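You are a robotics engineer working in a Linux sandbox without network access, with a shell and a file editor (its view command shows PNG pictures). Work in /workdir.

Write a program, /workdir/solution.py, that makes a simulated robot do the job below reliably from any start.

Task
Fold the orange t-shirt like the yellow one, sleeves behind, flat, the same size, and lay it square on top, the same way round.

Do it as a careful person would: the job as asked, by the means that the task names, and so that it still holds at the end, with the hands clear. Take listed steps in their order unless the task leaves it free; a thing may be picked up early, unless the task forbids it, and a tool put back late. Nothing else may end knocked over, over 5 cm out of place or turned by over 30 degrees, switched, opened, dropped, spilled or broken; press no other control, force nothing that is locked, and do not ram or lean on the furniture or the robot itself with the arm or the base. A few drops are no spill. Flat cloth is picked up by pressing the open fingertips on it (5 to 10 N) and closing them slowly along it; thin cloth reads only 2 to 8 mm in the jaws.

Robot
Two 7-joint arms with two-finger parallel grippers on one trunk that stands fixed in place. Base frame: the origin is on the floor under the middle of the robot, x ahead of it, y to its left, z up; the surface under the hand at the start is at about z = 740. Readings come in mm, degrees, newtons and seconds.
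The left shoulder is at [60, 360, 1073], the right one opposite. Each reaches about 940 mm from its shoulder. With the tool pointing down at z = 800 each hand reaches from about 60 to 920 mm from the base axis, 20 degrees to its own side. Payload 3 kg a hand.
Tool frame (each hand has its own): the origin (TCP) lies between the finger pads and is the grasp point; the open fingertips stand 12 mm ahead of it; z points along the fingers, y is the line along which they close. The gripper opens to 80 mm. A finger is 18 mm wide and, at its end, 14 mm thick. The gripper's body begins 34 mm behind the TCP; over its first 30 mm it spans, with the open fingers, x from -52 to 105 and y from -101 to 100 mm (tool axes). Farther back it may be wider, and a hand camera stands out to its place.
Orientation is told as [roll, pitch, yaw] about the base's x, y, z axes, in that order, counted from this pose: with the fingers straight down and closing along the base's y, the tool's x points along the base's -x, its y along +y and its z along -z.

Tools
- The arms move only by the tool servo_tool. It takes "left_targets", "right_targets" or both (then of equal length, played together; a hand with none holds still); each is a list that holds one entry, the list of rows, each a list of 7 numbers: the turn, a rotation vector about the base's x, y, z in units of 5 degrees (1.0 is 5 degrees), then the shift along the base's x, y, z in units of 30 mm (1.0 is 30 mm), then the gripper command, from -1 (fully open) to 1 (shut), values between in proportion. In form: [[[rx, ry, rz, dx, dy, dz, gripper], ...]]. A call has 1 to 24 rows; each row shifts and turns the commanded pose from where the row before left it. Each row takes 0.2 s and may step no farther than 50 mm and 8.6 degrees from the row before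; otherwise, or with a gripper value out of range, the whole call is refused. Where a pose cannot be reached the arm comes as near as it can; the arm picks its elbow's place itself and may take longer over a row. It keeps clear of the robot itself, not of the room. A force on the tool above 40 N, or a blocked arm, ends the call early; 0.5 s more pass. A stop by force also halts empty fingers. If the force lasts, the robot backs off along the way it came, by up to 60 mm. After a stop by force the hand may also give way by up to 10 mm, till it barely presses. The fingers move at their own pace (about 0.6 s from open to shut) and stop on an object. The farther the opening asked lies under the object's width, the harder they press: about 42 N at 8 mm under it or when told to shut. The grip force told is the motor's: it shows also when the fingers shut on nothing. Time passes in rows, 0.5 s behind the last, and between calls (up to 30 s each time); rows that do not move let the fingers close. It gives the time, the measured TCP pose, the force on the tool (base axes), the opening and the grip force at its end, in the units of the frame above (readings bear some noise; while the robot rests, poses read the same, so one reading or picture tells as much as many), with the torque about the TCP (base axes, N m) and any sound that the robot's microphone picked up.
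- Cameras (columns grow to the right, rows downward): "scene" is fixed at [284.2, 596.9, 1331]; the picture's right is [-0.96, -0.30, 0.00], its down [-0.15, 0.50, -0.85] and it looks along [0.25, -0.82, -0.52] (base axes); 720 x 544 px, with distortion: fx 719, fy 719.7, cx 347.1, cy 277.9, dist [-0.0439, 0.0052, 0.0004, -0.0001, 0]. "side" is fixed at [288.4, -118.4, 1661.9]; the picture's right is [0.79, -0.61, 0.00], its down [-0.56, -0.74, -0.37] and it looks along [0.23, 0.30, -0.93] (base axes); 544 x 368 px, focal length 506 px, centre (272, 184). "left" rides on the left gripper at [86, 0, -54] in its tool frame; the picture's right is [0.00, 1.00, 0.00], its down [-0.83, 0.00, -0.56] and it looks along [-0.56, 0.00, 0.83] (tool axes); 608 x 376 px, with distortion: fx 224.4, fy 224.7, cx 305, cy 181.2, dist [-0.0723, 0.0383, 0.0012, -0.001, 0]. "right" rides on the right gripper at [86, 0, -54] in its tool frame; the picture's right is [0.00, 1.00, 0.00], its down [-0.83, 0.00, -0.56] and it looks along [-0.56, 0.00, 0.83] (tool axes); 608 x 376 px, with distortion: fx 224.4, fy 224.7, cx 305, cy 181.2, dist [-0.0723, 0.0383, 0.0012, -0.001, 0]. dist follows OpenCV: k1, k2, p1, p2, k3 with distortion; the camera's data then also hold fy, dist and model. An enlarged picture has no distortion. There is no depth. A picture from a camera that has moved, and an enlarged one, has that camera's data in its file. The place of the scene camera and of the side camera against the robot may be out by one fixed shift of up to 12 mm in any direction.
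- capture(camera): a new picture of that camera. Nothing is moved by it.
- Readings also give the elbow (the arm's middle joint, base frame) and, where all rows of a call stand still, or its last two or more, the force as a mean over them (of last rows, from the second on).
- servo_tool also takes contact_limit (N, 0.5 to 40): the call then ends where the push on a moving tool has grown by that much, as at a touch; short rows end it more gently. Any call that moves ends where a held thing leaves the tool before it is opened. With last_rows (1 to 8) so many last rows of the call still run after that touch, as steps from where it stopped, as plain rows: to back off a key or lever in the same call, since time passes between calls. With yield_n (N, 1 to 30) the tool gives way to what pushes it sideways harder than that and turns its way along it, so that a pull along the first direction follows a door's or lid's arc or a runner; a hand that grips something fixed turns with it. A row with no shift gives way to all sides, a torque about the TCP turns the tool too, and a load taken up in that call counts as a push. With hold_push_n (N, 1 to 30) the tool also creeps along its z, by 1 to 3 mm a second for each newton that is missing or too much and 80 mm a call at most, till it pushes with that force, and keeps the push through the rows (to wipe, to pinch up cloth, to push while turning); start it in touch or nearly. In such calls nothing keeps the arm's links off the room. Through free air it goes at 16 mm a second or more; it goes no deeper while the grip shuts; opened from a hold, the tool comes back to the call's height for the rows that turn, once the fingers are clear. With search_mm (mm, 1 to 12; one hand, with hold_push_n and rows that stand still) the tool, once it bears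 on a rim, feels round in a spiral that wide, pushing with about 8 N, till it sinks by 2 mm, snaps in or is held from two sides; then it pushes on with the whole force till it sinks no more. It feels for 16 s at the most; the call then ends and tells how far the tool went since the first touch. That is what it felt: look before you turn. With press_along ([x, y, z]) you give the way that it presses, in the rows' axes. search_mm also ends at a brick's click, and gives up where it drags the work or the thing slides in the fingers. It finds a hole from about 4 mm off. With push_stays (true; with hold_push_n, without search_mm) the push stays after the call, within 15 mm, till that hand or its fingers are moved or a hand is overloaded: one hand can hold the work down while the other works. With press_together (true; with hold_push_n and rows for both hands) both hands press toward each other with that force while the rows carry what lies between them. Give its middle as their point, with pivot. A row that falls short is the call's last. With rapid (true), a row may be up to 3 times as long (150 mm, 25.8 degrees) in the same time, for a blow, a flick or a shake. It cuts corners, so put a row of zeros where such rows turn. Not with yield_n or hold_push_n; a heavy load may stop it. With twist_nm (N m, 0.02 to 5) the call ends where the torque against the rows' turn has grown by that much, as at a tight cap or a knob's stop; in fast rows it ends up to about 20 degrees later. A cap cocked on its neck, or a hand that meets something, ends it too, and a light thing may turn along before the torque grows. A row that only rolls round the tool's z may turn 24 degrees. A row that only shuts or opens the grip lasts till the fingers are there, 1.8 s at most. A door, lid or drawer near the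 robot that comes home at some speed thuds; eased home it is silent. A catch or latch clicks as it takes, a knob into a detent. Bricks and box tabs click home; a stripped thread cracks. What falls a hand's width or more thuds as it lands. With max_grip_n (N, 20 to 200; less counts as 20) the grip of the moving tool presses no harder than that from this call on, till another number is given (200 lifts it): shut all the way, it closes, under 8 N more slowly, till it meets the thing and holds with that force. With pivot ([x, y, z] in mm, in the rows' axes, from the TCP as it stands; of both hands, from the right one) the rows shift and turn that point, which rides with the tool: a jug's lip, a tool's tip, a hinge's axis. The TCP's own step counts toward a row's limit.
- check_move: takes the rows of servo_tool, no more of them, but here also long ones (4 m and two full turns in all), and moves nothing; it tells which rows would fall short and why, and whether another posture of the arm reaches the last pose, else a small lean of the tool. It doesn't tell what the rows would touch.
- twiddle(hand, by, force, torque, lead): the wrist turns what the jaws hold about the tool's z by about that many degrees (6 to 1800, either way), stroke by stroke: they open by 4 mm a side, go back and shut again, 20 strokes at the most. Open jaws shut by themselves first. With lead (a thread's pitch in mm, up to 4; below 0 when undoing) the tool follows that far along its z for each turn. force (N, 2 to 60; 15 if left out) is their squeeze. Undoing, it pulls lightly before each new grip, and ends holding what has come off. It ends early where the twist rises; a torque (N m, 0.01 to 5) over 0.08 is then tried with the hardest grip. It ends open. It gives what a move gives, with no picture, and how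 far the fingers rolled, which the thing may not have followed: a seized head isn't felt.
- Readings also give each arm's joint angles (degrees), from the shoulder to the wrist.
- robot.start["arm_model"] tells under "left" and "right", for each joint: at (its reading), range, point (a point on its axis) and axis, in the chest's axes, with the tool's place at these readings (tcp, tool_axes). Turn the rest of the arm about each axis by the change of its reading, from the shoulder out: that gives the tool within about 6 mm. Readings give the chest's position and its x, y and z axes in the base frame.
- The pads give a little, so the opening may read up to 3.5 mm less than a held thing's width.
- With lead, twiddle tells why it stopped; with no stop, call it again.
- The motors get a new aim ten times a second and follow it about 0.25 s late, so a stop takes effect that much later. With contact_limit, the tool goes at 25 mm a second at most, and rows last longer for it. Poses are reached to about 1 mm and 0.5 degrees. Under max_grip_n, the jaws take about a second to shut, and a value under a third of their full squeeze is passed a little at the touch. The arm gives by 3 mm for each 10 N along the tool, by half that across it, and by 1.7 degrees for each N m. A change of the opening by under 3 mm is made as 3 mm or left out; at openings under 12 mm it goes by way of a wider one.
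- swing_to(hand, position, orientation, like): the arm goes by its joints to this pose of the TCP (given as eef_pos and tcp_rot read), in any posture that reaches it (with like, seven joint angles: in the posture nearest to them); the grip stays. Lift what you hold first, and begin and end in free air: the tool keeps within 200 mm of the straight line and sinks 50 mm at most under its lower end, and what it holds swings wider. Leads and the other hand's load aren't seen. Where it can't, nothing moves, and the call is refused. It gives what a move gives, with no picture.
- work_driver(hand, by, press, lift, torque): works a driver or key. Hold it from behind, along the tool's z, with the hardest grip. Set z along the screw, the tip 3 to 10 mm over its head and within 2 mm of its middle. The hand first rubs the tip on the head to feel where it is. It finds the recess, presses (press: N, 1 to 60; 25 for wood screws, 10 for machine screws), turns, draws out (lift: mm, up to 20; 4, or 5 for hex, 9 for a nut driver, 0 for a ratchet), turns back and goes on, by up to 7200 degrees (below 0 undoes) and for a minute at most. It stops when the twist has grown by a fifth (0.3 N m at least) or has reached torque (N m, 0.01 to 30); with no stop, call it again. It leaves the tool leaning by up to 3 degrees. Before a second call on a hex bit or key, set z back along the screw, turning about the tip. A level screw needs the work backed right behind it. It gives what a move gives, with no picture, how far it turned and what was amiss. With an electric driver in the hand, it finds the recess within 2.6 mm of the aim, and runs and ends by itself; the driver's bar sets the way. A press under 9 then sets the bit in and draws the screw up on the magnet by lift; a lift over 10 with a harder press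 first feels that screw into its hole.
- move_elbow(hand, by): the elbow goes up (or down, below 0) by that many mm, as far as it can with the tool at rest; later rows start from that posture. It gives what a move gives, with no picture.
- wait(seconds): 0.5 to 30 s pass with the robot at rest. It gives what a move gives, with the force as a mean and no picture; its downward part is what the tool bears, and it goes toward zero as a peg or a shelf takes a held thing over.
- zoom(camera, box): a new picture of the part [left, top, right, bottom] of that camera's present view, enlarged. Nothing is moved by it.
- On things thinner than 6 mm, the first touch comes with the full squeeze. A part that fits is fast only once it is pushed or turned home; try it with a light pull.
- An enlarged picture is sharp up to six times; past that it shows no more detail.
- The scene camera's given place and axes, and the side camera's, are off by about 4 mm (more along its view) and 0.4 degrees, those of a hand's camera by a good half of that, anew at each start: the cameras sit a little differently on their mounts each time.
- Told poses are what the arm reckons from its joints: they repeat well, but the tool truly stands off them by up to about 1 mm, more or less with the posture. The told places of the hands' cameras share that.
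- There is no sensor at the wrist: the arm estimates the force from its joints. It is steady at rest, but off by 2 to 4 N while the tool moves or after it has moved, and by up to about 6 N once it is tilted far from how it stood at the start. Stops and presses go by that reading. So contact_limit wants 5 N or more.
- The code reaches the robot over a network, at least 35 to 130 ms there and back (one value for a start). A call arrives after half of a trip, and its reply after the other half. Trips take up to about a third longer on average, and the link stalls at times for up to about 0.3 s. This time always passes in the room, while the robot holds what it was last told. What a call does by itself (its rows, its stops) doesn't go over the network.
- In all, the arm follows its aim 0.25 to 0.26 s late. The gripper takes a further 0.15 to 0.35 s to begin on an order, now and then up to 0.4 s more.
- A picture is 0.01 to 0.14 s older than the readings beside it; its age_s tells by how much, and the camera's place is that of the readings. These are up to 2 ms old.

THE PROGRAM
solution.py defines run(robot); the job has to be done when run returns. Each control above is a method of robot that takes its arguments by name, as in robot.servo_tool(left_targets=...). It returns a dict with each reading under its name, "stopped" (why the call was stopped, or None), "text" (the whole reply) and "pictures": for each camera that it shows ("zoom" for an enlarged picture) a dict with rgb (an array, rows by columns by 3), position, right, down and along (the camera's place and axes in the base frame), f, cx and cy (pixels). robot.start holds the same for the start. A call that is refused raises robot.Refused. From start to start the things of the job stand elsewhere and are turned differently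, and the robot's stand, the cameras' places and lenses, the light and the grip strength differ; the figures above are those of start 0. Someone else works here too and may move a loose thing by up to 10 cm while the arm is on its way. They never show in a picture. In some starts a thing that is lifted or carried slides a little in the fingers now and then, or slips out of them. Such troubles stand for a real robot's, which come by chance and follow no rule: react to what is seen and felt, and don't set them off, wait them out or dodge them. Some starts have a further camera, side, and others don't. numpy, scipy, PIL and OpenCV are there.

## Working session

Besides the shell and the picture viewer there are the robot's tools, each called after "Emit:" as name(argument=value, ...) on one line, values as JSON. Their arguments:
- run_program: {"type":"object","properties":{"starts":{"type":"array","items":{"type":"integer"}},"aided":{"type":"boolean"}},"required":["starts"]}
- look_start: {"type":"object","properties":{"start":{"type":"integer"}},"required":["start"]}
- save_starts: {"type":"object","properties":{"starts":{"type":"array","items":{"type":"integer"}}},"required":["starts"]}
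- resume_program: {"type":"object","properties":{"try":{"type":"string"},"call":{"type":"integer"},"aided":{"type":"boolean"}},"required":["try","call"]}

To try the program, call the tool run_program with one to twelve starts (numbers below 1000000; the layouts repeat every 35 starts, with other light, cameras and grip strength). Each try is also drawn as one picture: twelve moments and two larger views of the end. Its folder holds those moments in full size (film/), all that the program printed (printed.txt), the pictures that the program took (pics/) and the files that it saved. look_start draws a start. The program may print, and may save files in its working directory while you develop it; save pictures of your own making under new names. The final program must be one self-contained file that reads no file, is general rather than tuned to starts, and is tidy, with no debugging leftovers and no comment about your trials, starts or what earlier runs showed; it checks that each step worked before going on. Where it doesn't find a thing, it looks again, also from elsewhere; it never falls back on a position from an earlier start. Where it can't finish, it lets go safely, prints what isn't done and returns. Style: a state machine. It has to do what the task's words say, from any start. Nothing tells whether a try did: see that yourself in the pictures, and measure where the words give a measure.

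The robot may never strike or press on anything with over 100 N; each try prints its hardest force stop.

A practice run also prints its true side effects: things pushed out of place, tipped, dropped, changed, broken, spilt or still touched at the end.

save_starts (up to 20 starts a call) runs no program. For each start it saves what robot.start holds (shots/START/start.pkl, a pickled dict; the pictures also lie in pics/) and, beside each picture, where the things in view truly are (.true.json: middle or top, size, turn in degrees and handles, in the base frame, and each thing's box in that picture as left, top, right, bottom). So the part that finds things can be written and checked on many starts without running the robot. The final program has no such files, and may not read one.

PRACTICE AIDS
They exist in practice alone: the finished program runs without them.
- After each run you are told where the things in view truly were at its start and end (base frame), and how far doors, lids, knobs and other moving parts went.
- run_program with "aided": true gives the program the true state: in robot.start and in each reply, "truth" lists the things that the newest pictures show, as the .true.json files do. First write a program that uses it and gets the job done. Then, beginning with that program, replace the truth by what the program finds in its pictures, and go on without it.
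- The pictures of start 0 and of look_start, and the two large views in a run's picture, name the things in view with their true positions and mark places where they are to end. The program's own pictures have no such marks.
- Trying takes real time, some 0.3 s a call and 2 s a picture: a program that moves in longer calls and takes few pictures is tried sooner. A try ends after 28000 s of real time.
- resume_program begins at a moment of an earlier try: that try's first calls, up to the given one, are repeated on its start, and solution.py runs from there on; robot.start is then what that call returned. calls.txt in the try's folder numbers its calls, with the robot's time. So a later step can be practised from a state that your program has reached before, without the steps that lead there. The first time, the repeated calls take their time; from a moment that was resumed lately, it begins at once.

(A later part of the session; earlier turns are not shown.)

```bash
cd /workdir && cat src/a_base.py src/c_motion.py
```

```text
"""Fold the orange t-shirt like the yellow one and lay it on the pile.

The shirt is hung up by a sleeve and the opposite hem corner, which shakes it out, and is
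laid down. It is then taken by the shoulders and drawn flat, face down. Sleeves and sides
are folded onto its back, the collar end is turned over onto the hem, and both hands carry
the packet to the pile. The hand cameras check the outcome of every step.

Lengths are in mm, angles in degrees, forces in N.
"""
import re
from collections import Counter, namedtuple
from contextlib import suppress

import cv2
import numpy as np
from scipy import ndimage, optimize
from scipy.spatial.transform import Rotation

HANDS = ("left", "right")
SIDE = {"left": 1, "right": -1}
OTHER = {"left": "right", "right": "left"}
HAND_AT = {1: "left", -1: "right"}
TABLE = 740.0
TALL = TABLE + 86

# The flat shirt as (u, d): u across from its middle, d from the collar tips to the hem.
LENGTH = 430.0
HALF_WIDTH = 160.0
SHOULDER = (132.0, 38.0)
YOKE = [(195, 187), (247, 105), SHOULDER, (52, 0), (30, 13), (0, 18),
        (-30, 13), (-52, 0), (-115, 30)]
BODY = [(HALF_WIDTH, 215), (HALF_WIDTH, LENGTH), (-HALF_WIDTH, LENGTH), (-HALF_WIDTH, 215)]
FLANK = BODY[::-1] + YOKE[:3]
SHOULDER_GRIP = (146.0, 67.0)
SLEEVE_GRIP = (228.0, 113.0)
DIAGONAL = (425.0, 525.0)


class Trouble(Exception):
    """A step did not work."""


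class Bump(Trouble):
    """A move was stopped by force."""


class Spoilt(Trouble):
    """The shirt lies so that the step cannot be tried again."""


# ---------------------------------------------------------------- geometry

def vec(*values):
    return np.array(values, float)


def unit(v):
    return np.asarray(v, float) / np.linalg.norm(v)


def rot(roll=0.0, pitch=0.0, yaw=0.0):
    return Rotation.from_euler("xyz", [roll, pitch, yaw], degrees=True)


def heading_of(v):
    return float(np.degrees(np.arctan2(v[1], v[0])))


def direction(heading):
    return vec(np.cos(np.radians(heading)), np.sin(np.radians(heading)))


def wrap(angle, about=0.0, period=360.0):
    return (angle - about + period / 2) % period - period / 2 + about


class Frame:
    """Axes on the table: d runs along the heading and u to the left of it."""

    def __init__(self, origin, heading):
        self.origin = np.array(origin[:2], float)
        self.heading = float(heading)
        self.axes = np.array([direction(heading + 90), direction(heading)])

    def world(self, ud):
        return self.origin + np.asarray(ud, float) @ self.axes

    def local(self, xy):
        return (np.asarray(xy, float)[..., :2] - self.origin) @ self.axes.T

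    def at(self, u, d, z):
        return vec(*self.world((u, d)), z)

    def moved(self, u=0.0, d=0.0, turn=0.0):
        return Frame(self.world((u, d)), self.heading + turn)


class Grid:
    """A level raster of points in the base frame."""

    def __init__(self, low, high, step):
        self.low, self.step = vec(*low), step
        ranges = [np.arange(a, b, step) for a, b in zip(low, high)]
        self.xy = np.stack(np.meshgrid(*ranges, indexing="ij"), -1).astype(float)

    @classmethod
    def around(cls, centre, radius, step=2.0):
        return cls(vec(*centre[:2]) - radius, vec(*centre[:2]) + radius, step)

    def points(self, z):
        return np.dstack([self.xy, np.full(self.xy.shape[:2], z)])

    def read(self, field, xy):
        index = np.moveaxis((np.asarray(xy, float) - self.low) / self.step, -1, 0)
        values = ndimage.map_coordinates(field, index.reshape(2, -1), order=1, mode="nearest")
        return values.reshape(index.shape[1:])

    def depth(self, mask):
        """Signed distance to the mask's outline, positive inside."""
        inside, outside = (cv2.distanceTransform(np.uint8(m), cv2.DIST_L2, 5)
                           for m in (mask, ~mask))
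        return np.clip(np.where(mask, inside - 0.5, 0.5 - outside), -1e3, 1e3) * self.step

    def area(self, mask):
        return np.count_nonzero(mask) * self.step ** 2


def opened(mask, size):
    kernel = cv2.getStructuringElement(cv2.MORPH_ELLIPSE, (size, size))
    return cv2.morphologyEx(np.uint8(mask), cv2.MORPH_OPEN, kernel) > 0


def grown(mask, size):
    kernel = cv2.getStructuringElement(cv2.MORPH_ELLIPSE, (size, size))
    return cv2.dilate(np.uint8(mask), kernel) > 0


def largest(mask):
    labels, count = ndimage.label(mask)
    if count == 0:
        return mask
    return labels == 1 + np.argmax(np.bincount(labels.ravel())[1:])


def hull(mask):
    filled = np.zeros(mask.shape, np.uint8)
    if mask.any():
        cv2.fillConvexPoly(filled, cv2.convexHull(cv2.findNonZero(np.uint8(mask))), 1)
    return filled > 0


def box_of(points, heading):
    """The tightest rectangle: a frame at its middle, near the heading; width; length."""
    angle = cv2.minAreaRect(np.float32(points))[2]
    frame = Frame(points[0], wrap(angle, heading, 90))
    local = frame.local(points)
    low, high = local.min(0), local.max(0)
    return frame.moved(*(low + high) / 2), *(high - low)


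def trace(corners, spacing=12.0):
    """Points along an outline that has the cloth on its right, with outward normals."""
    points, normals = [], []
    for a, b in zip(np.array(corners[:-1], float), np.array(corners[1:], float)):
        count = max(1, round(np.linalg.norm(b - a) / spacing))
        along = unit(b - a)
        points += [a + (b - a) * (k + 0.5) / count for k in range(count)]
        normals += [(-along[1], along[0])] * count
    return np.array(points), np.array(normals)


def fit_outline(grid, depth, outline, frame):
    """Slides and turns the frame till the outline lies on the mask's edge."""
    def misfit(change):
        return grid.read(depth, frame.moved(*change).world(outline))

    best = optimize.least_squares(misfit, np.zeros(3), loss="cauchy", f_scale=4.0,
                                  x_scale=(1, 1, 0.3))
    return frame.moved(*best.x), np.abs(best.fun)


# ---------------------------------------------------------------- motion

Goal = namedtuple("Goal", "position rotation opening", defaults=(None, None, None))
Leg = namedtuple("Leg", "goals step rows", defaults=(48.0, 1))

OPEN, SHUT = 80.0, 0.0
ELBOW_OUT = [-45, 25, 50, 100, -20, 100, 0]
# Lowest points of the gripper's body and camera from the TCP, with the fingers straight down.
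HOUSING = np.array([(x, y, 34) for x in (-30, 30) for y in (-101, -50, 50, 101)]
                   + [(-105, -15, 36), (-105, 15, 36), (52, 0, 34)], float)
CAMERA = vec(-86, 0, 54)
STRETCH = (225.0, 702.0)
# Lean that keeps the wrists apart while both hands hold the strip or the packet.
SPLAY = 22.0


def shoulder_of(hand):
    return vec(60, 360 * SIDE[hand], 1073)


def span(hand, xy):
    """Level distance from the hand's shoulder."""
    return np.linalg.norm(np.asarray(xy, float)[..., :2] - shoulder_of(hand)[:2], axis=-1)


def stretch(hand, position, rotation):
    """Distance from the shoulder to the wrist's bend at this pose."""
    fingers = rotation.apply([0, 0, -1])
    arm = position - 207 * fingers - shoulder_of(hand)
    along = arm @ fingers
    return np.hypot(along, np.linalg.norm(arm - along * fingers) - 88)


def overreach(hand, position, rotation):
    """By how much the pose is too far for the arm (above 0) or too near (below 0)."""
    distance = stretch(hand, position, rotation)
    return distance - np.clip(distance, *STRETCH)


def leaned(hand, position, rotation, floor, keep_jaws_level=False):
    """The rotation, leaned as far as the arm needs to get there and the housing allows."""
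    excess = overreach(hand, position, rotation)
    if excess == 0:
        return rotation
    axis = np.sign(excess) * unit(np.cross(rotation.apply([0, 0, -1]), position - shoulder_of(hand)))
    if keep_jaws_level:
        closing = rotation.apply([0, 1, 0])
        axis = closing * np.sign(closing @ axis)
    options = [rotation]
    for angle in range(2, 62, 2):
        option = Rotation.from_rotvec(axis * angle, degrees=True) * rotation
        if position[2] + option.apply(HOUSING)[:, 2].min() < floor + 5:
            break
        options.append(option)
    return min(options, key=lambda option: abs(overreach(hand, position, option)))


def overlooking(hand, centre, radius, z):
    """The steepest pose in reach from which the hand's camera sees a level disc."""
    bearing = heading_of(vec(*centre) - shoulder_of(hand)[:2])
    for pitch in range(18, -25, -3):
        near, far = np.tan(np.radians(vec(-4, 45) - pitch))
        height = 2 * radius / (far - near)
        for yaw in (0, bearing / 2, bearing):
            rotation = rot(0, pitch, yaw)
            eye = vec(*(centre - height * (near + far) / 2 * direction(yaw)), z + height)
            goal = Goal(eye - rotation.apply(CAMERA), rotation, OPEN)
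            if overreach(hand, goal.position, rotation) == 0:
                return goal
    return goal


def watching(hand, hang):
    """Three poses round the hanging shirt from which the hand's camera sees its lower half."""
    bearing = heading_of(hang - shoulder_of(hand)[:2])
    poses = [(heading, Goal(vec(*(hang - 270 * direction(heading)), TABLE + 275),
                            rot(0, -50, heading), OPEN))
             for heading in bearing - SIDE[hand] * np.arange(18, 100, 2)]
    poses = [pose for pose in poses if overreach(hand, *pose[1][:2]) == 0][:27] or poses[:27]
    return [poses[0], poses[-1], poses[len(poses) // 2]]


def touchdown(target):
    """How far past the target's middle both hands can hang the packet."""
    return max((d for d in range(-120, 85, 5) if all(
        span(hand, target.world((78 * SIDE[hand], d))) < 917 for hand in HANDS)), default=-120)


def pinching(hand, place, rotation, opening, top, floor):
    """The goal at which the open fingertips touch cloth of that height."""
    rotation = leaned(hand, vec(*place, top + 12), rotation, floor, keep_jaws_level=True)
    lift = 9 * abs(rotation.apply([1, 0, 0])[2])
    return Goal(vec(*place, top + lift) - 12 * rotation.apply([0, 0, -1]), rotation, opening)


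def between(start, end, step=48.0, rows=1):
    """Goals row by row from start to end, short enough for the servo."""
    turns = {hand: (end[hand].rotation * start[hand].rotation.inv()).as_rotvec() for hand in end}
    shifts = {hand: end[hand].position - start[hand].position for hand in end}
    count = int(np.ceil(max(rows, *(np.linalg.norm(v) / step - 1e-6 for v in shifts.values()),
                            *(np.degrees(np.linalg.norm(v)) / 8.4 - 1e-6 for v in turns.values()))))
    return [{hand: Goal(start[hand].position + shifts[hand] * k / count,
                        Rotation.from_rotvec(turns[hand] * k / count) * start[hand].rotation,
                        end[hand].opening) for hand in end} for k in range(1, count + 1)]


class Arms:
    """Both arms, moved by absolute goals."""

    def __init__(self, robot):
        self.robot = robot
        self.reading = robot.start
        self.floor = TABLE
        self.aim, self.wanted, self.neutral = {}, {}, {}
        for hand in HANDS:
            self.aim[hand] = Goal(opening=OPEN)
            self.settle(hand)

    def position(self, hand):
        return vec(*self.reading[hand + "_eef_pos"])

    def holds(self, hand):
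        return self.aim[hand].opening == SHUT and self.reading[hand + "_width"] > 0.7

    def settle(self, hand):
        """Takes the measured pose as the commanded one."""
        self.wanted[hand] = rot(*self.reading[hand + "_tcp_rot"])
        self.aim[hand] = Goal(self.position(hand), self.wanted[hand], self.aim[hand].opening)

    def view(self, hand):
        picture = self.robot.capture(camera=hand)["pictures"][hand]
        view = View(picture, self.neutral.get(hand))
        self.neutral[hand] = view.neutral
        return view

    def move(self, *legs):
        """Runs through the legs; what a goal leaves out stays as it was."""
        hands = [hand for hand in HANDS if any(hand in leg.goals for leg in legs)]
        now = {hand: self.aim[hand] for hand in hands}
        path = []
        for leg in legs:
            end = {hand: self.complete(hand, leg.goals.get(hand, Goal()), now[hand])
                   for hand in hands}
            path += between(now, end, leg.step, leg.rows)
            now = end
        self.follow(path)

    def complete(self, hand, goal, before):
        opening = before.opening if goal.opening is None else goal.opening
        if goal.position is None and goal.rotation is None:
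            return before._replace(opening=opening)
        position = before.position if goal.position is None else vec(*goal.position)
        if goal.rotation is not None:
            self.wanted[hand] = goal.rotation
        return Goal(position, leaned(hand, position, self.wanted[hand], self.floor), opening)

    def follow(self, path):
        """Sends the rows; after one that falls short it goes on with the next."""
        last, shortfalls = path[-1], 0
        while path:
            path = between(self.aim, path[0], 49.5) + path[1:]
            done = min(len(path), 24)
            self.reading = self.robot.servo_tool(**{
                hand + "_targets": [self.rows(hand, path[:done])] for hand in last})
            short = re.search(r"out of reach.*?row (\d+)", self.reading["text"])
            if short:
                done, shortfalls = int(short.group(1)), shortfalls + 1
            self.aim.update(path[done - 1])
            path = path[done:]
            if short or self.reading["stopped"]:
                for hand in last:
                    self.settle(hand)
            if self.reading["stopped"]:
                raise (Bump if "force" in self.reading["stopped"] else Trouble)(self.reading["stopped"])
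            if shortfalls > 12:
                break
        if any(np.linalg.norm(self.position(hand) - last[hand].position) > 30 for hand in last):
            raise Trouble("a place is out of reach")

    def rows(self, hand, path):
        rows, before = [], self.aim[hand]
        for goal in (step[hand] for step in path):
            turn = (goal.rotation * before.rotation.inv()).as_rotvec(degrees=True) / 5
            shift = (goal.position - before.position) / 30
            rows.append([*map(float, turn), *map(float, shift), float(1 - goal.opening / 40)])
            before = goal
        return rows

    def unwind(self, hand, always=False):
        """Brings the elbow outward before the shoulder joint winds up to its stop."""
        joints = self.reading[hand + "_joint angles"]
        wound = joints[2] < -25 or (joints[1] < 0 and abs(joints[0]) > 80)
        if not (wound or always):
            return
        try:
            self.reading = self.robot.swing_to(
                hand=hand, position=self.reading[hand + "_eef_pos"],
                orientation=self.reading[hand + "_tcp_rot"], like=ELBOW_OUT)
        except self.robot.Refused:
            return
        self.settle(hand)

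    def raised(self, hands, by):
        return Leg({hand: Goal(self.aim[hand].position + (0, 0, by)) for hand in hands})

    def feel(self, hand, lowest):
        """Lowers the fingertips slowly till they touch; gives the height of what they met."""
        while self.position(hand)[2] - 12 > lowest:
            rows = [[0, 0, 0, 0, 0, -2.5 / 30, 1 - self.aim[hand].opening / 40]] * 20
            self.reading = self.robot.servo_tool(contact_limit=7, **{hand + "_targets": [rows]})
            self.settle(hand)
            if self.reading["stopped"]:
                break
        height = self.position(hand)[2] - 11
        self.move(self.raised([hand], 80))
        return height

    def press(self, hands, force):
        """Goes up or down a little till each hand's fingertips bear on the cloth."""
        for _ in range(6):
            missing = {hand: force - self.reading[hand + "_ft_force"][2] for hand in hands}
            if all(-5 < value < 3 for value in missing.values()):
                return
            self.move(Leg({hand: Goal(self.aim[hand].position - (0, 0, np.clip(value * 0.5, -6, 4)))
                           for hand, value in missing.items()}))

    def pinch_up(self, hands):
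        """Presses and shuts the fingers; if they judder on the table, it goes on from there."""
        for _ in range(5):
            with suppress(Bump):
                self.press(hands, 8.5)
                return self.move(grip(hands, SHUT))
            for hand in hands:
                if self.reading[hand + "_width"] > 12:
                    self.aim[hand] = self.aim[hand]._replace(opening=self.reading[hand + "_width"])
        raise Trouble("the fingers do not slide shut")


def grip(hands, opening):
    return Leg({hand: Goal(opening=opening) for hand in hands})


def pause(hands, seconds):
    return Leg({hand: Goal() for hand in hands}, rows=round(seconds / 0.2))


def parked(hand):
    return Goal((600, 480 * SIDE[hand], 950), rot(), OPEN)


def abreast(frame, half, d, z, tilt=0.0, opening=None, step=48.0):
    """Both hands side by side across the frame, closing along it, with the cameras outward."""
    return Leg({hand: Goal(frame.at(SIDE[hand] * half, d, z),
                           rot(0, -tilt, frame.heading - 90 * SIDE[hand]), opening)
                for hand in HANDS}, step)


# ---------------------------------------------------------------- choice of places

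def best_place(table, needs, reaches, headings):
    """The frame that best keeps the needed points on bare table and within reach.

    needs: (u, d, distance from the table's edge, from things, from tall things, weight)
    reaches: (hands of which one must get there, u, d, longest span)
    """
    origins = Grid((200, -450), (950, 400), 10.0).xy.reshape(-1, 2)
    best = []
    for heading in headings:
        axes = Frame((0, 0), heading)
        cost = np.full(len(origins), 0.6 * heading ** 2)
        for u, d, *distances, weight in needs:
            places = origins + axes.world((u, d))
            for field, least in zip(("inland", "room", "headroom"), distances):
                cost += weight * np.maximum(least - table.read(field, places), 0) ** 2
        for hands, u, d, longest in reaches:
            places = origins + axes.world((u, d))
            spans = np.min([span(hand, places) for hand in hands], axis=0)
            cost += 2 * np.maximum(spans - longest, 0) ** 2
            cost += 0.01 * np.maximum(spans - longest + 150, 0) ** 2
            cost += 2 * np.maximum(270 - places[:, 0], 0) ** 2
        best.append((cost.min(), heading, origins[np.argmin(cost)]))
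    _, heading, origin = min(best, key=lambda option: option[0])
    return Frame(origin, heading)


def folding_place(table):
    """Where the collar is to lie while the shirt is folded."""
    needs, reaches = [(0, d, 0, 150, 0, 1) for d in (150, 300)], []
    for side in (1, -1):
        needs += [(side * u, *rest) for u, *rest in (
            (55, 0, 25, 30, 0, 0.15), (80, 10, 5, 100, 0, 1), (146, 45, 10, 60, 0, 1),
            (228, 120, 22, 25, 120, 0.6), (215, 180, 15, 20, 0, 0.3), (160, 250, 20, 40, 0, 1),
            (160, 340, 20, 40, 0, 1), (160, 430, 25, 70, 80, 1), (60, 430, 25, 75, 80, 1))]
        reaches += [([HAND_AT[side]], side * 146, 440, 880), ([HAND_AT[side]], side * 68, 30, 780),
                    (HANDS, side * 146, 412, 845), (HANDS, side * 48, 412, 875)]
    return best_place(table, needs, reaches, range(-45, 46, 5))


def laying_place(table, sleeve_side):
    """Where the hands let go of the shirt that they have drawn out by its diagonal.

    If it is known which hand holds the sleeve, the shoulders are left easy to take.
    """
    needs, reaches = [(0, 0, 20, 40, 0, 0.5), (0, -130, 0, 120, 0, 1)], []
    for side in (1, -1):
        needs += [(side * 222, 0, -50 if side == -sleeve_side else 15, 0, 130, 2)]
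        reaches += [([HAND_AT[side]], side * 222, d, 800) for d in (0, -330)]
    for side in [sleeve_side] if sleeve_side else [1, -1]:
        needs += [(side * 248, -63, 15, 0, 0, 0.5), (side * 185, -215, 20, 0, 0, 1),
                  (-side * 90, -290, 15, 20, 0, 1), (-side * 100, -130, 0, 10, 0, 0.3)]
    if sleeve_side:
        side = sleeve_side
        needs += [(side * 248, -63, 35, 110, 0, 2), (-side * 23, -250, 35, 110, 0, 2),
                  (side * 185, -215, 0, 30, 0, 1), (side * 222, 0, 0, 110, 0, 1),
                  (-side * 222, 0, -50, 40, 0, 0.5)]
        reaches += [([HAND_AT[side]], side * 248, -63, 770), ([HAND_AT[-side]], -side * 23, -250, 770)]
    return best_place(table, needs, reaches, range(-45, 46, 5))


def hanging_place(table):
    """Where the shirt is held up: over bare table, and within easy reach of both hands."""
    needs = [(0, 0, 170, 120, 0, 1)]
    reaches = [([hand], 0, 0, 690) for hand in HANDS] + [(HANDS, 0, -280, 900)]
    return best_place(table, needs, reaches, [0]).origin
```

```bash
cd /workdir && cat src/d_job.py
```

```text
# ---------------------------------------------------------------- the job

class Job:
    """A state machine: each state checks what it is handed and names the next state."""

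    ATTEMPTS = 5

    def __init__(self, robot):
        self.arms = Arms(robot)
        self.table = None
        self.pile = None
        self.pile_top = None
        self.shirt_at = None
        self.holder = None
        self.corner_held = False
        self.sleeve_side = 0
        self.hang = None
        self.diagonal = None
        self.frame = None
        self.cloth = None
        self.untouched = True
        self.drawn_out = False
        self.tried = []
        self.pile_home = None
        self.folded = set()

    def run(self):
        in_the_air = (self.take_corner, self.change_hands, self.lay_out)
        state, visits = self.begin, Counter()
        while state is not None:
            name = state.__name__
            if state == self.pick_up:
                visits.clear()
            if self.arms.reading["t"] > {self.take_off: 1500, self.pick_up: 2000}.get(state, np.inf):
                raise Trouble("it did not come out neat in several tries")
            visits[name] += 1
            if visits[name] > self.ATTEMPTS:
                if state in (self.begin, self.push_pile_back):
                    raise Trouble(f"{name} failed {self.ATTEMPTS} times")
                self.let_go()
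                state = self.pick_up
                continue
            print("state:", name)
            try:
                state = state()
            except Trouble as trouble:
                print("trouble:", trouble)
                self.let_go()
                if isinstance(trouble, Spoilt) or state in in_the_air:
                    state = self.pick_up

    # ------------------------------------------------------------ looking

    def survey(self):
        """Maps the table from two heights of view with both hand cameras."""
        for shift in (0, 120, -120):
            views = []
            for x, z, pitch in ((490, 1230, 20), (600, 1250, 0)):
                self.arms.move(Leg({hand: Goal((x, 80 + shift + 190 * SIDE[hand], z), rot(0, pitch), OPEN)
                                    for hand in HANDS}))
                views += [self.arms.view(hand) for hand in HANDS]
            table = Table(views, self.table)
            if len(table.shirt) > 500 and len(table.pile) > 500:
                self.table = table
                self.shirt_at = table.shirt.mean(0)
                if self.pile and np.linalg.norm(table.pile.mean(0) - self.pile.frame.origin) > 30:
                    self.pile.frame = Frame(table.pile.mean(0), self.pile.frame.heading)
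                return
        raise Trouble("the shirt and the pile are not both in sight")

    def view_from_above(self, centre, radius, z, hand=None):
        hand = hand or min(HANDS, key=lambda h: span(h, centre))
        self.arms.move(Leg({hand: overlooking(hand, centre, radius, z), OTHER[hand]: parked(OTHER[hand])}))
        for each in HANDS:
            self.arms.unwind(each)
        return self.arms.view(hand)

    def look(self, radius=280, z=TABLE + 6):
        """The whole shirt from above; where it is not, the table is searched again."""
        for attempt in range(4):
            view = self.view_from_above(self.shirt_at, radius + 25 * attempt, z)
            cloth = Cloth(view, self.shirt_at, z)
            if cloth.area < 12000:
                self.survey()
                continue
            self.shirt_at = cloth.middle()
            if cloth.whole:
                return cloth
        raise Trouble("the shirt is not in sight")

    def measure_pile(self):
        """The yellow shirt's outline; the first time, its height is felt as well."""
        centre = self.table.pile.mean(0) if self.pile is None else self.pile.frame.origin
        for _ in range(4):
            level = TABLE + 30 if self.pile_top is None else self.pile_top - 17
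            view = self.view_from_above(centre, 200, level, "left")
            outline = yellow_points(view, centre, level)
            if outline is None:
                self.survey()
                centre = self.table.pile.mean(0)
                continue
            self.pile = Square(outline)
            centre = self.pile.frame.origin
            if self.pile_top is not None:
                return
            self.arms.move(Leg({"left": Goal(vec(*centre, TABLE + 120), rot(), 40)}))
            height = self.arms.feel("left", TABLE + 10)
            self.pile_top = height if TABLE + 12 < height < TABLE + 100 else None
        raise Trouble("the pile is not in sight")

    # ------------------------------------------------------------ handling

    def is_clear(self, goal):
        """Whether fingers and housing keep off the pile and off tall things at this goal."""
        tips = [(x, side * (goal.opening / 2 + 14), -12) for x in (-9, 9) for side in (1, -1)]
        points = goal.position + goal.rotation.apply(np.vstack([HOUSING, tips]))
        beside = abs(self.pile.frame.local(points)) - (self.pile.width / 2, self.pile.length / 2)
        on_pile = (beside.max(1) < 10) & (points[:, 2] < self.pile_top)
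        on_tall = (self.table.read("headroom", points) < 15) & (points[:, 2] < TALL)
        return not (on_pile | on_tall).any()

    def pinch_goal(self, hand, place, rotation, opening, top=TABLE + 4):
        """The goal for a pinch at this place, or None where the hand has no room."""
        goal = pinching(hand, place, rotation, opening, top, self.arms.floor)
        in_reach = overreach(hand, goal.position, goal.rotation) < 8
        return goal if in_reach and self.table.read("inland", place) > 5 and self.is_clear(goal) else None

    def pinch(self, cloth, down):
        """Presses the open fingertips on the cloth at each hand's goal and shuts them."""
        arms = self.arms
        pair = len(down) == 2
        nearest = min(goal.position[0] for goal in down.values())

        def above(height, x=0, apart=0, rows=1):
            return Leg({hand: goal._replace(position=goal.position + (
                pair * max(0, x - nearest), pair * apart * SIDE[hand], height))
                for hand, goal in down.items()}, rows=rows)

        # Near the trunk the hands come in low from in front, or the shoulders wind up.
        idle = {hand: parked(hand) for hand in HANDS if hand not in down}
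        arms.move(Leg({**idle, **above(125, 430, 45).goals}))
        for hand in down:
            arms.unwind(hand)
        arms.move(above(70, 380), above(62))
        for hand, goal in down.items():
            if cloth is not None and not cloth.still_at(arms.view(hand), goal.position - (0, 0, 12)):
                raise Trouble("the shirt is not where it was")
        with suppress(Bump):
            arms.move(above(12), above(-4, rows=3))
        if any(arms.position(hand)[2] > goal.position[2] + 15 for hand, goal in down.items()):
            raise Trouble("something is under the hand")
        arms.pinch_up(down)
        self.check_grip(down)

    def check_grip(self, hands):
        if not all(self.arms.holds(hand) for hand in hands):
            raise Trouble("there is no cloth in the fingers")

    def let_go(self):
        """Puts down on the table whatever is held, and lifts the open hands."""
        arms = self.arms
        arms.floor = TABLE
        holding = [hand for hand in HANDS if arms.holds(hand)]
        try:
            if holding and max(arms.position(hand)[2] for hand in holding) > TABLE + 130:
                place = laying_place(self.table, 0)
                self.shirt_at = place.world((0, -150))
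                if len(holding) == 2:
                    half = np.linalg.norm(arms.position("left") - arms.position("right")) / 2
                    legs = [abreast(place, half, d, z, 15) for d, z in ((-280, 1150), (-50, 810))]
                else:
                    hand = holding[0]
                    arms.unwind(hand)
                    legs = [Leg({OTHER[hand]: parked(OTHER[hand])})]
                    legs += [Leg({hand: Goal(place.at(0, d, z), rot(0, 0, -45 * SIDE[hand]))})
                             for d, z in ((-260, 1150), (-30, 800))]
                arms.move(*legs)
        except Trouble as trouble:
            print("trouble:", trouble)
        try:
            arms.move(grip(HANDS, 50), Leg({hand: Goal(
                vec(*arms.position(hand)[:2], max(arms.position(hand)[2], TABLE + 190))) for hand in HANDS}))
        except Trouble as trouble:
            print("trouble:", trouble)

    def fold_over(self, cloth, side, start, end, opening, height, slant=0.0):
        """One hand carries a point of the edge over in an arc and smooths it down."""
        frame = self.frame
        hand = HAND_AT[side]
        far = {h: max(span(h, frame.world(start)), span(h, frame.world(end))) for h in HANDS}
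        if far[hand] > max(790, far[OTHER[hand]]):
            hand = OTHER[hand]
        shifts = [vec(-side * u, d) for u in range(0, 60, 4) for d in range(-40, 41, 4)]
        for shift in sorted(shifts, key=np.linalg.norm):
            place = frame.world(start + shift)
            outer = frame.world(start + shift + (side * (opening / 2 + 12), 0))
            if cloth.grid.read(cloth.depth, place) < 6 or self.table.read("inland", outer) < -8:
                continue
            goal = self.pinch_goal(hand, place, rot(0, 0, frame.heading + slant), opening)
            if goal:
                break
        else:
            raise Spoilt("there is no room for the hand")
        start, end = start + shift, end + shift * (-1, 1)
        while span(hand, frame.world(end)) > 850 and end[1] > LENGTH - 60:
            end = end - (0, 2)
        self.pinch(cloth, {hand: goal})
        radius, onward = np.linalg.norm(end - start) / 2, unit(end - start)
        arc = [Goal(frame.at(*(start + (end - start) * (1 - np.cos(angle)) / 2),
                             TABLE + 17 + height * radius * np.sin(angle) + 14 * angle / np.pi),
                    rot(0, 0, frame.heading + slant * (1 - angle / np.pi)))
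               for angle in np.radians([45, 90, 135, 180])]
        if end[1] > LENGTH / 2:
            onward = vec(-side, 0)
        self.arms.move(*(Leg({hand: goal}, 30) for goal in arc), grip([hand], 26),
                       Leg({hand: Goal(frame.at(*(end + 22 * onward), TABLE + 36))}),
                       Leg({hand: Goal(frame.at(*(end + 25 * onward), TABLE + 130))}))

    def fold_sleeve(self, cloth, side, points):
        """The shoulder is folded narrower than the waist, as it opens when the packet hangs."""
        start = points[np.argmax(points @ (side, 0.1))] + (-17 * side, 2)
        beyond = np.linalg.norm(start - (side * SHOULDER[0], SHOULDER[1])) - 21
        end = vec(side * (self.pile.width - SHOULDER[0]), SHOULDER[1]) + beyond * unit((-side, 0.9))
        self.fold_over(cloth, side, start, end, 44, 0.7)

    def fold_hem(self, cloth, side, points):
        corner = points[np.argmax(points @ (side, 0.15))]
        slant = np.clip(heading_of((corner[1] - 205, corner[0] - 25 * side)), -30, 30)
        start = corner + Frame((0, 0), slant).world((-14 * side, -16))[::-1]
        end = vec(side * (self.pile.width - HALF_WIDTH + 31), LENGTH - 18)
        self.fold_over(cloth, side, start, end, 40, 0.8, slant)
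        self.folded.add(side)

    def pinch_pair(self, cloth, frame, d, half, top, splay):
        """Both hands pinch across the strip or the packet; next to the pile one stands steeper."""
        for leans in ((splay, splay), (14, 26), (26, 14), (4, 26), (26, 4)):
            goals = {hand: abreast(frame, half, d, top, lean).goals[hand] for hand, lean in zip(HANDS, leans)}
            down = {hand: self.pinch_goal(hand, goal.position[:2], goal.rotation, 44, top)
                    for hand, goal in goals.items()}
            if None not in down.values():
                return self.pinch(cloth, down)
        raise Spoilt("there is no room for the hands")

    def transfer(self, cloth, packet):
        """Takes the packet by its fold and draws it onto the pile from the far side."""
        arms, target, top, inset, half = self.arms, self.pile.frame, self.pile_top, 14, 75
        frame = packet.frame.moved(d=-packet.length / 2)
        self.pinch_pair(cloth, frame, inset, half - 2, TABLE + 16, SPLAY)
        high = top + self.pile.length + 4
        far, end = touchdown(target), inset + 9 - self.pile.length / 2
        arms.move(abreast(frame, half, inset + 25, TABLE + 120, SPLAY),
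                  abreast(frame, half, inset + 130, high + 25, SPLAY))
        arms.floor = top
        arms.move(abreast(target, half, far - 40, high + 15, SPLAY),
                  abreast(target, half, far, high - 2, SPLAY), pause(HANDS, 0.6))
        self.check_grip(HANDS)
        arms.move(abreast(target, half, end + 8, top + 44, SPLAY, step=30),
                  abreast(target, half, end, top + 34, SPLAY), grip(HANDS, 30))
        arms.move(arms.raised(HANDS, 70))
        arms.floor = TABLE
        arms.move(Leg({"right": Goal(arms.aim["right"].position + (0, -200, 80))}))
        self.shirt_at = target.origin

    def push_pile(self, by):
        """The left hand's open fingers push the pile along itself by its lowest shirt."""
        frame, way = self.pile.frame, np.sign(by)
        # On the way out the packet lies on the pile, and the hand leans away from it.
        rotation = rot(0, -22 if by > 0 else 0, frame.heading)

        def tips(travel, height, step=48.0):
            place = frame.at(0, way * (travel - self.pile.length / 2 - 8), TABLE + height)
            return Leg({"left": Goal(place + 12 * rotation.apply([0, 0, 1]), rotation, OPEN)}, step)

        self.arms.move(Leg({"right": parked("right")}), tips(20, 170))
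        self.arms.unwind("left")
        self.arms.move(tips(-20, 110), tips(-20, 13))
        for _ in range(5):
            with suppress(Bump):
                self.arms.move(tips(abs(by), 13, 6))
                break
        self.arms.move(tips(abs(by) - 25, 16, 25), tips(abs(by) - 30, 160))
        self.pile.frame = frame.moved(d=by)

    def pile_is_away(self):
        return self.pile_home is not None and self.pile.frame.local(self.pile_home)[1] > 42

    # ------------------------------------------------------------ states

    def begin(self):
        self.arms.move(Leg({hand: Goal((540, 260 * SIDE[hand], 1150), rot(0, 10), OPEN) for hand in HANDS}))
        for hand in HANDS:
            self.arms.unwind(hand, always=True)
        self.survey()
        self.measure_pile()
        return self.pick_up

    def pick_up(self):
        """Lifts the shirt by a sleeve if one can be told, else by a corner that stands out."""
        if not self.untouched:
            self.survey()
        cloth = self.look(210 if self.untouched else 280, TABLE + 8)
        options = []
        for frame, side, misfit in (cloth.find(YOKE), cloth.find(FLANK)):
            place = frame.world((side * SLEEVE_GRIP[0], SLEEVE_GRIP[1]))
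            if misfit < 4 and cloth.grid.read(cloth.depth, place) > 4:
                hand = HAND_AT[-side if cloth.face_up else side]
                options.append((hand, place, frame.heading + 90 - 30 * side, True))
        if self.drawn_out:
            place, heading = cloth.blunt_end()
            options.append((min(HANDS, key=lambda hand: span(hand, place)), place, heading, True))
        for place, heading in cloth.loose_corners():
            hand = "right" if span("right", place) < max(830, span("left", place)) else "left"
            options.append((hand, place, heading, False))
        for hand, place, heading, known in options:
            goals = [self.pinch_goal(hand, place, rot(0, 0, wrap(heading + turn, 0, 180)), 35)
                     for turn in (0, 20, -20, 45, -45, 90)]
            tried = sum(np.linalg.norm(place - other) < 20 for other in self.tried)
            if any(goals) and tried < 2:
                break
        else:
            raise Trouble("there is no corner to take")
        self.tried.append(place)
        self.pinch(cloth, {hand: next(filter(None, goals))})
        self.tried, self.drawn_out = [], False
        self.holder, self.corner_held = hand, known or self.untouched
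        self.sleeve_side = SIDE[hand] if self.corner_held else 0
        self.untouched = False
        self.arms.move(self.arms.raised([hand], 100), Leg({hand: Goal(rotation=rot())}))
        return self.take_corner

    def take_corner(self):
        """The free hand takes the lowest tip of the hanging shirt."""
        arms, holder, taker = self.arms, self.holder, OTHER[self.holder]
        self.hang = hanging_place(self.table)
        poses = watching(taker, self.hang)
        approach = poses[-1][0]
        arms.move(Leg({holder: Goal(vec(*self.hang, TABLE + 650), rot(0, 0, approach + 180 * SIDE[taker])),
                       taker: poses[0][1]}), pause(HANDS, 1.6))
        for _ in range(3):
            views = []
            for _, pose in poses:
                arms.move(Leg({taker: pose}))
                views.append(arms.view(taker))
            self.check_grip([holder])
            tip = lowest_tip(views, arms.position(holder))
            self.diagonal = arms.position(holder)[2] - tip[2]
            rotation = rot(0, -70, approach)
            ahead, place = rotation.apply([0, 0, -1]), tip + (0, 0, 16)
            arms.move(Leg({taker: Goal(place - 110 * ahead, rotation)}),
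                      Leg({taker: Goal(place + 5 * ahead)}, 30), grip([taker], SHUT))
            if arms.holds(taker):
                across = self.corner_held and DIAGONAL[0] < self.diagonal < DIAGONAL[1]
                return self.lay_out if across else self.change_hands
            arms.move(grip([taker], OPEN), Leg({taker: Goal(place - 130 * ahead)}))
        raise Trouble("the hanging tip was missed")

    def change_hands(self):
        """Leaves the shirt to the hand that took its lowest tip, which is surely a corner."""
        arms, holder = self.arms, self.holder
        half = np.clip(self.diagonal / 2 - 40, 90, 200)
        arms.move(abreast(Frame(self.hang, 0), half, 0, TABLE + 420))
        self.check_grip(HANDS)
        outward = arms.aim[holder].position + (0, 120 * SIDE[holder], 40)
        arms.move(grip([holder], OPEN), Leg({holder: Goal(outward)}))
        self.holder, self.corner_held, self.sleeve_side = OTHER[holder], True, 0
        return self.take_corner

    def lay_out(self):
        """Draws the shirt out by its diagonal and lays it down with the shoulders free."""
        arms = self.arms
        half = (self.diagonal - 15) / 2
        place = laying_place(self.table, self.sleeve_side)
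        end = abreast(place, half - 2, 0, TABLE + 30)
        for hand, goal in end.goals.items():
            if self.table.read("room", goal.position) < 130:
                end.goals[hand] = goal._replace(position=vec(*goal.position[:2], self.pile_top + 28))
        arms.move(abreast(place, half - 32, -260, TABLE + 390), abreast(place, half, -340, TABLE + 330))
        self.check_grip(HANDS)
        arms.move(end, grip(HANDS, 36))
        arms.move(arms.raised(HANDS, 90))
        self.shirt_at, self.drawn_out = place.world((0, -130)), not self.sleeve_side
        # A sleeve that was caught in the air is twisted, and would spoil the hold on its shoulder.
        return self.draw_flat if self.sleeve_side else self.pick_up

    def draw_flat(self):
        """Lifts the shirt by its shoulders and draws it toward the robot, flat and face down."""
        arms = self.arms
        self.survey()
        cloth = self.look()
        yoke, _, misfit = cloth.find(YOKE)
        if cloth.face_up or misfit > 4.5 or abs(wrap(yoke.heading)) > 75:
            return self.pick_up
        half, inset = SHOULDER_GRIP
        down = {}
        for hand in HANDS:
            places = yoke.world([(SIDE[hand] * (half - u), inset + d - u / 2)
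                                 for u in (0, 12, 24, 36) for d in range(0, 16, 3)])
            rotation = rot(0, 0, wrap(yoke.heading) - 90 * SIDE[hand])
            goals = (self.pinch_goal(hand, place, rotation, 44)
                     for place in places[cloth.grid.read(cloth.depth, places) > 6])
            down[hand] = next(filter(None, goals), None)
        if None in down.values():
            raise Spoilt("there is no room for the hands")
        self.pinch(cloth, down)
        half = np.linalg.norm(down["left"].position - down["right"].position) / 2
        self.frame = frame = folding_place(self.table)
        far = max((d for d in range(400, 470, 5) if all(
            span(hand, frame.world((SIDE[hand] * half, d))) < 890 for hand in HANDS)), default=400)
        half = min(half, SHOULDER_GRIP[0]) + 2
        arms.move(arms.raised(HANDS, 150), abreast(frame, half, 230, TABLE + 450),
                  abreast(frame, half, far - 15, TABLE + 450), pause(HANDS, 0.4))
        self.check_grip(HANDS)
        arms.move(abreast(frame, half, far, TABLE + 400), abreast(frame, half, inset + 10, TABLE + 28),
                  grip(HANDS, 36))
        arms.move(arms.raised(HANDS, 90))
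        self.shirt_at = frame.world((0, LENGTH / 2))
        return self.check_flat

    def check_flat(self):
        cloth = self.look()
        frame, errors = cloth.find_body(self.frame)
        collar = frame.world(trace(YOKE[2:], 10)[0])
        misfit = abs(cloth.grid.read(cloth.depth, collar[self.table.read("inland", collar) > -8]))
        if cloth.face_up or np.percentile(errors, 85) > 14 or misfit.sum() > 22 * len(collar):
            return self.pick_up
        self.frame, self.cloth, self.folded = frame, cloth, set()
        return self.fold_sides

    def fold_sides(self):
        """Folds the sleeves onto the back, then the hem corners, till a strip is left."""
        for _ in range(9):
            cloth, self.cloth = self.cloth or self.look(), None
            local = self.frame.local(cloth.points)
            upper, lower = local[local[:, 1] < 225], local[local[:, 1] > 260]
            if cloth.face_up or min(len(upper), len(lower)) < 4000:
                return self.pick_up
            folds = [(fold, side, points)
                     for fold, points, spare in ((self.fold_sleeve, upper, 60), (self.fold_hem, lower, 20))
                     for side in (-1, 1)
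                     if (side * points[:, 0]).max() > self.pile.width / 2 + spare
                     or (fold == self.fold_hem and side not in self.folded)]
            if not folds:
                self.cloth = cloth
                return self.turn_over
            fold, side, points = folds[0]
            fold(cloth, side, points)
        return self.pick_up

    def turn_over(self):
        """Both hands bring the collar end over onto the hem, so that the front comes on top."""
        arms = self.arms
        cloth, self.cloth = self.cloth or self.look(), None
        box, width, length = box_of(cloth.points, self.frame.heading)
        if length < 0.7 * LENGTH:
            return self.carry
        if length > LENGTH + 35 or abs(width - self.pile.width) > 30 or cloth.area < 0.81 * width * length:
            raise Spoilt("the strip is out of shape")
        local = box.local(cloth.points)
        collar, hem = (box.world(((band[:, 0].min() + band[:, 0].max()) / 2, d))
                       for d in (45 - length / 2, length / 2 - 70)
                       for band in [local[abs(local[:, 1] - d) < 20]])
        frame, half, splay = Frame(collar, heading_of(hem - collar)).moved(d=-45), 68, SPLAY + 3
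        inset = next((d for d in range(28, 80, 2) if self.table.read(
            "inland", frame.world([(-half, d), (half, d)])).min() > 18), 80)
        end = length - LENGTH + 2 * self.pile.length - inset - 29

        def across(d, z, opening=None, step=49.0, apart=0):
            return abreast(frame, half + apart, d, TABLE + z, splay, opening, step)

        def fits(d, z):
            return all(self.is_clear(goal) and span(hand, goal.position) < 800
                       for hand, goal in across(d, z, 30).goals.items())

        # Drawing the strip toward the robot keeps the hem in reach and the hands off the pile.
        pulls = [pull for pull in range(0, 200, 10) if frame.world((0, inset - pull))[0] > 250] or [0]
        pull = next((pull for pull in pulls if fits(end + 60 - pull, 35)), pulls[-1])
        rise = next((rise for rise in range(0, 40, 4) if fits(end + 35 - pull, 35 + rise)), 0)
        onward = next((d for d in (60, 50, 40) if fits(end + d - pull, 40 + rise)), 35)
        self.pinch_pair(cloth, frame, inset, half - 1, TABLE + 8, splay)
        start, end, radius = inset - pull, end - pull, (end - inset) / 2
        legs = [across(start, 40, step=40)] if pull else []
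        legs += [across(start + radius * (1 - np.cos(angle)),
                        25 + 0.8 * radius * np.sin(angle) + (10 + rise) * angle / np.pi)
                 for angle in np.radians([60, 120, 180])]
        arms.move(*legs, grip(HANDS, 30), across(end + onward, 40 + rise, step=25),
                  across(end + onward, 140, apart=60))
        self.shirt_at = frame.world((0, end - 60))
        return self.carry

    def carry(self):
        """Lays the packet on the pile; a pile that the right hand cannot span is drawn near."""
        cloth = self.look(200, TABLE + 14)
        packet = Packet(cloth, self.frame.heading)
        if not packet.matches(self.pile, 36):
            return self.pick_up
        self.measure_pile()
        pile = self.pile.frame
        if (touchdown(pile) < 65 and self.pile_home is None
                and span("left", pile.world((0, self.pile.length / 2 + 27))) < 830):
            return self.draw_pile_near
        self.transfer(cloth, packet)
        return self.check_pile

    def draw_pile_near(self):
        """If a short way will nearly do, the pile is drawn no farther than it may stay."""
        self.pile_home = self.pile.frame.origin
        wanted = 80 - touchdown(self.pile.frame)
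        self.push_pile(-(min(wanted, 140) if wanted > 50 else min(wanted, 34)))
        return self.carry

    def check_pile(self):
        """The packet has to cover the pile squarely, with nothing sticking out."""
        pile = self.pile
        cloth = self.look(200, self.pile_top + 12)
        packet = Packet(cloth, pile.frame.heading)
        size, local = vec(pile.width, pile.length), pile.frame.local(cloth.points)
        beyond = np.concatenate([local.max(0), -local.min(0)]) - np.tile(size / 2, 2)
        aside = (abs(pile.frame.local(cloth.pile)) - size / 2).max(1)
        in_place = np.count_nonzero((aside > 25) & (aside < 60)) < 300
        square = abs(packet.frame.heading - pile.frame.heading) < 7
        print("edges beyond the pile's:", beyond.round())
        if packet.matches(pile, 23) and in_place and square and -22 < beyond.min() and beyond.max() < 14:
            return self.push_pile_back
        self.cloth = cloth
        return self.take_off

    def take_off(self):
        """Takes a badly laid packet off the pile, to be folded anew."""
        cloth, self.cloth = self.cloth or self.look(200, self.pile_top + 12), None
        place = cloth.grid.xy[np.unravel_index(np.argmax(cloth.depth), cloth.depth.shape)]
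        self.pinch(cloth, {"left": pinching("left", place, rot(), 44, self.pile_top + 16, self.pile_top)})
        self.holder, self.corner_held, self.sleeve_side = "left", False, 0
        self.arms.move(self.arms.raised(["left"], 300))
        return self.take_corner

    def push_pile_back(self):
        """Pushes a pile that was drawn near back to its place; the packet shows how far it went."""
        if not self.pile_is_away():
            return None
        frame = self.pile.frame
        before = self.look(200, self.pile_top + 12).middle()
        self.push_pile(frame.local(self.pile_home)[1])
        self.shirt_at = self.pile.frame.origin
        went = self.look(200, self.pile_top + 12).middle() - before
        self.pile.frame = Frame(frame.origin + went, frame.heading)
        return self.push_pile_back


def run(robot):
    job = Job(robot)
    try:
        job.run()
        print("The orange t-shirt lies folded on the pile.")
    except (Trouble, robot.Refused) as trouble:
        job.let_go()
        print("Not done: the orange t-shirt is not folded on the pile;", trouble)
```

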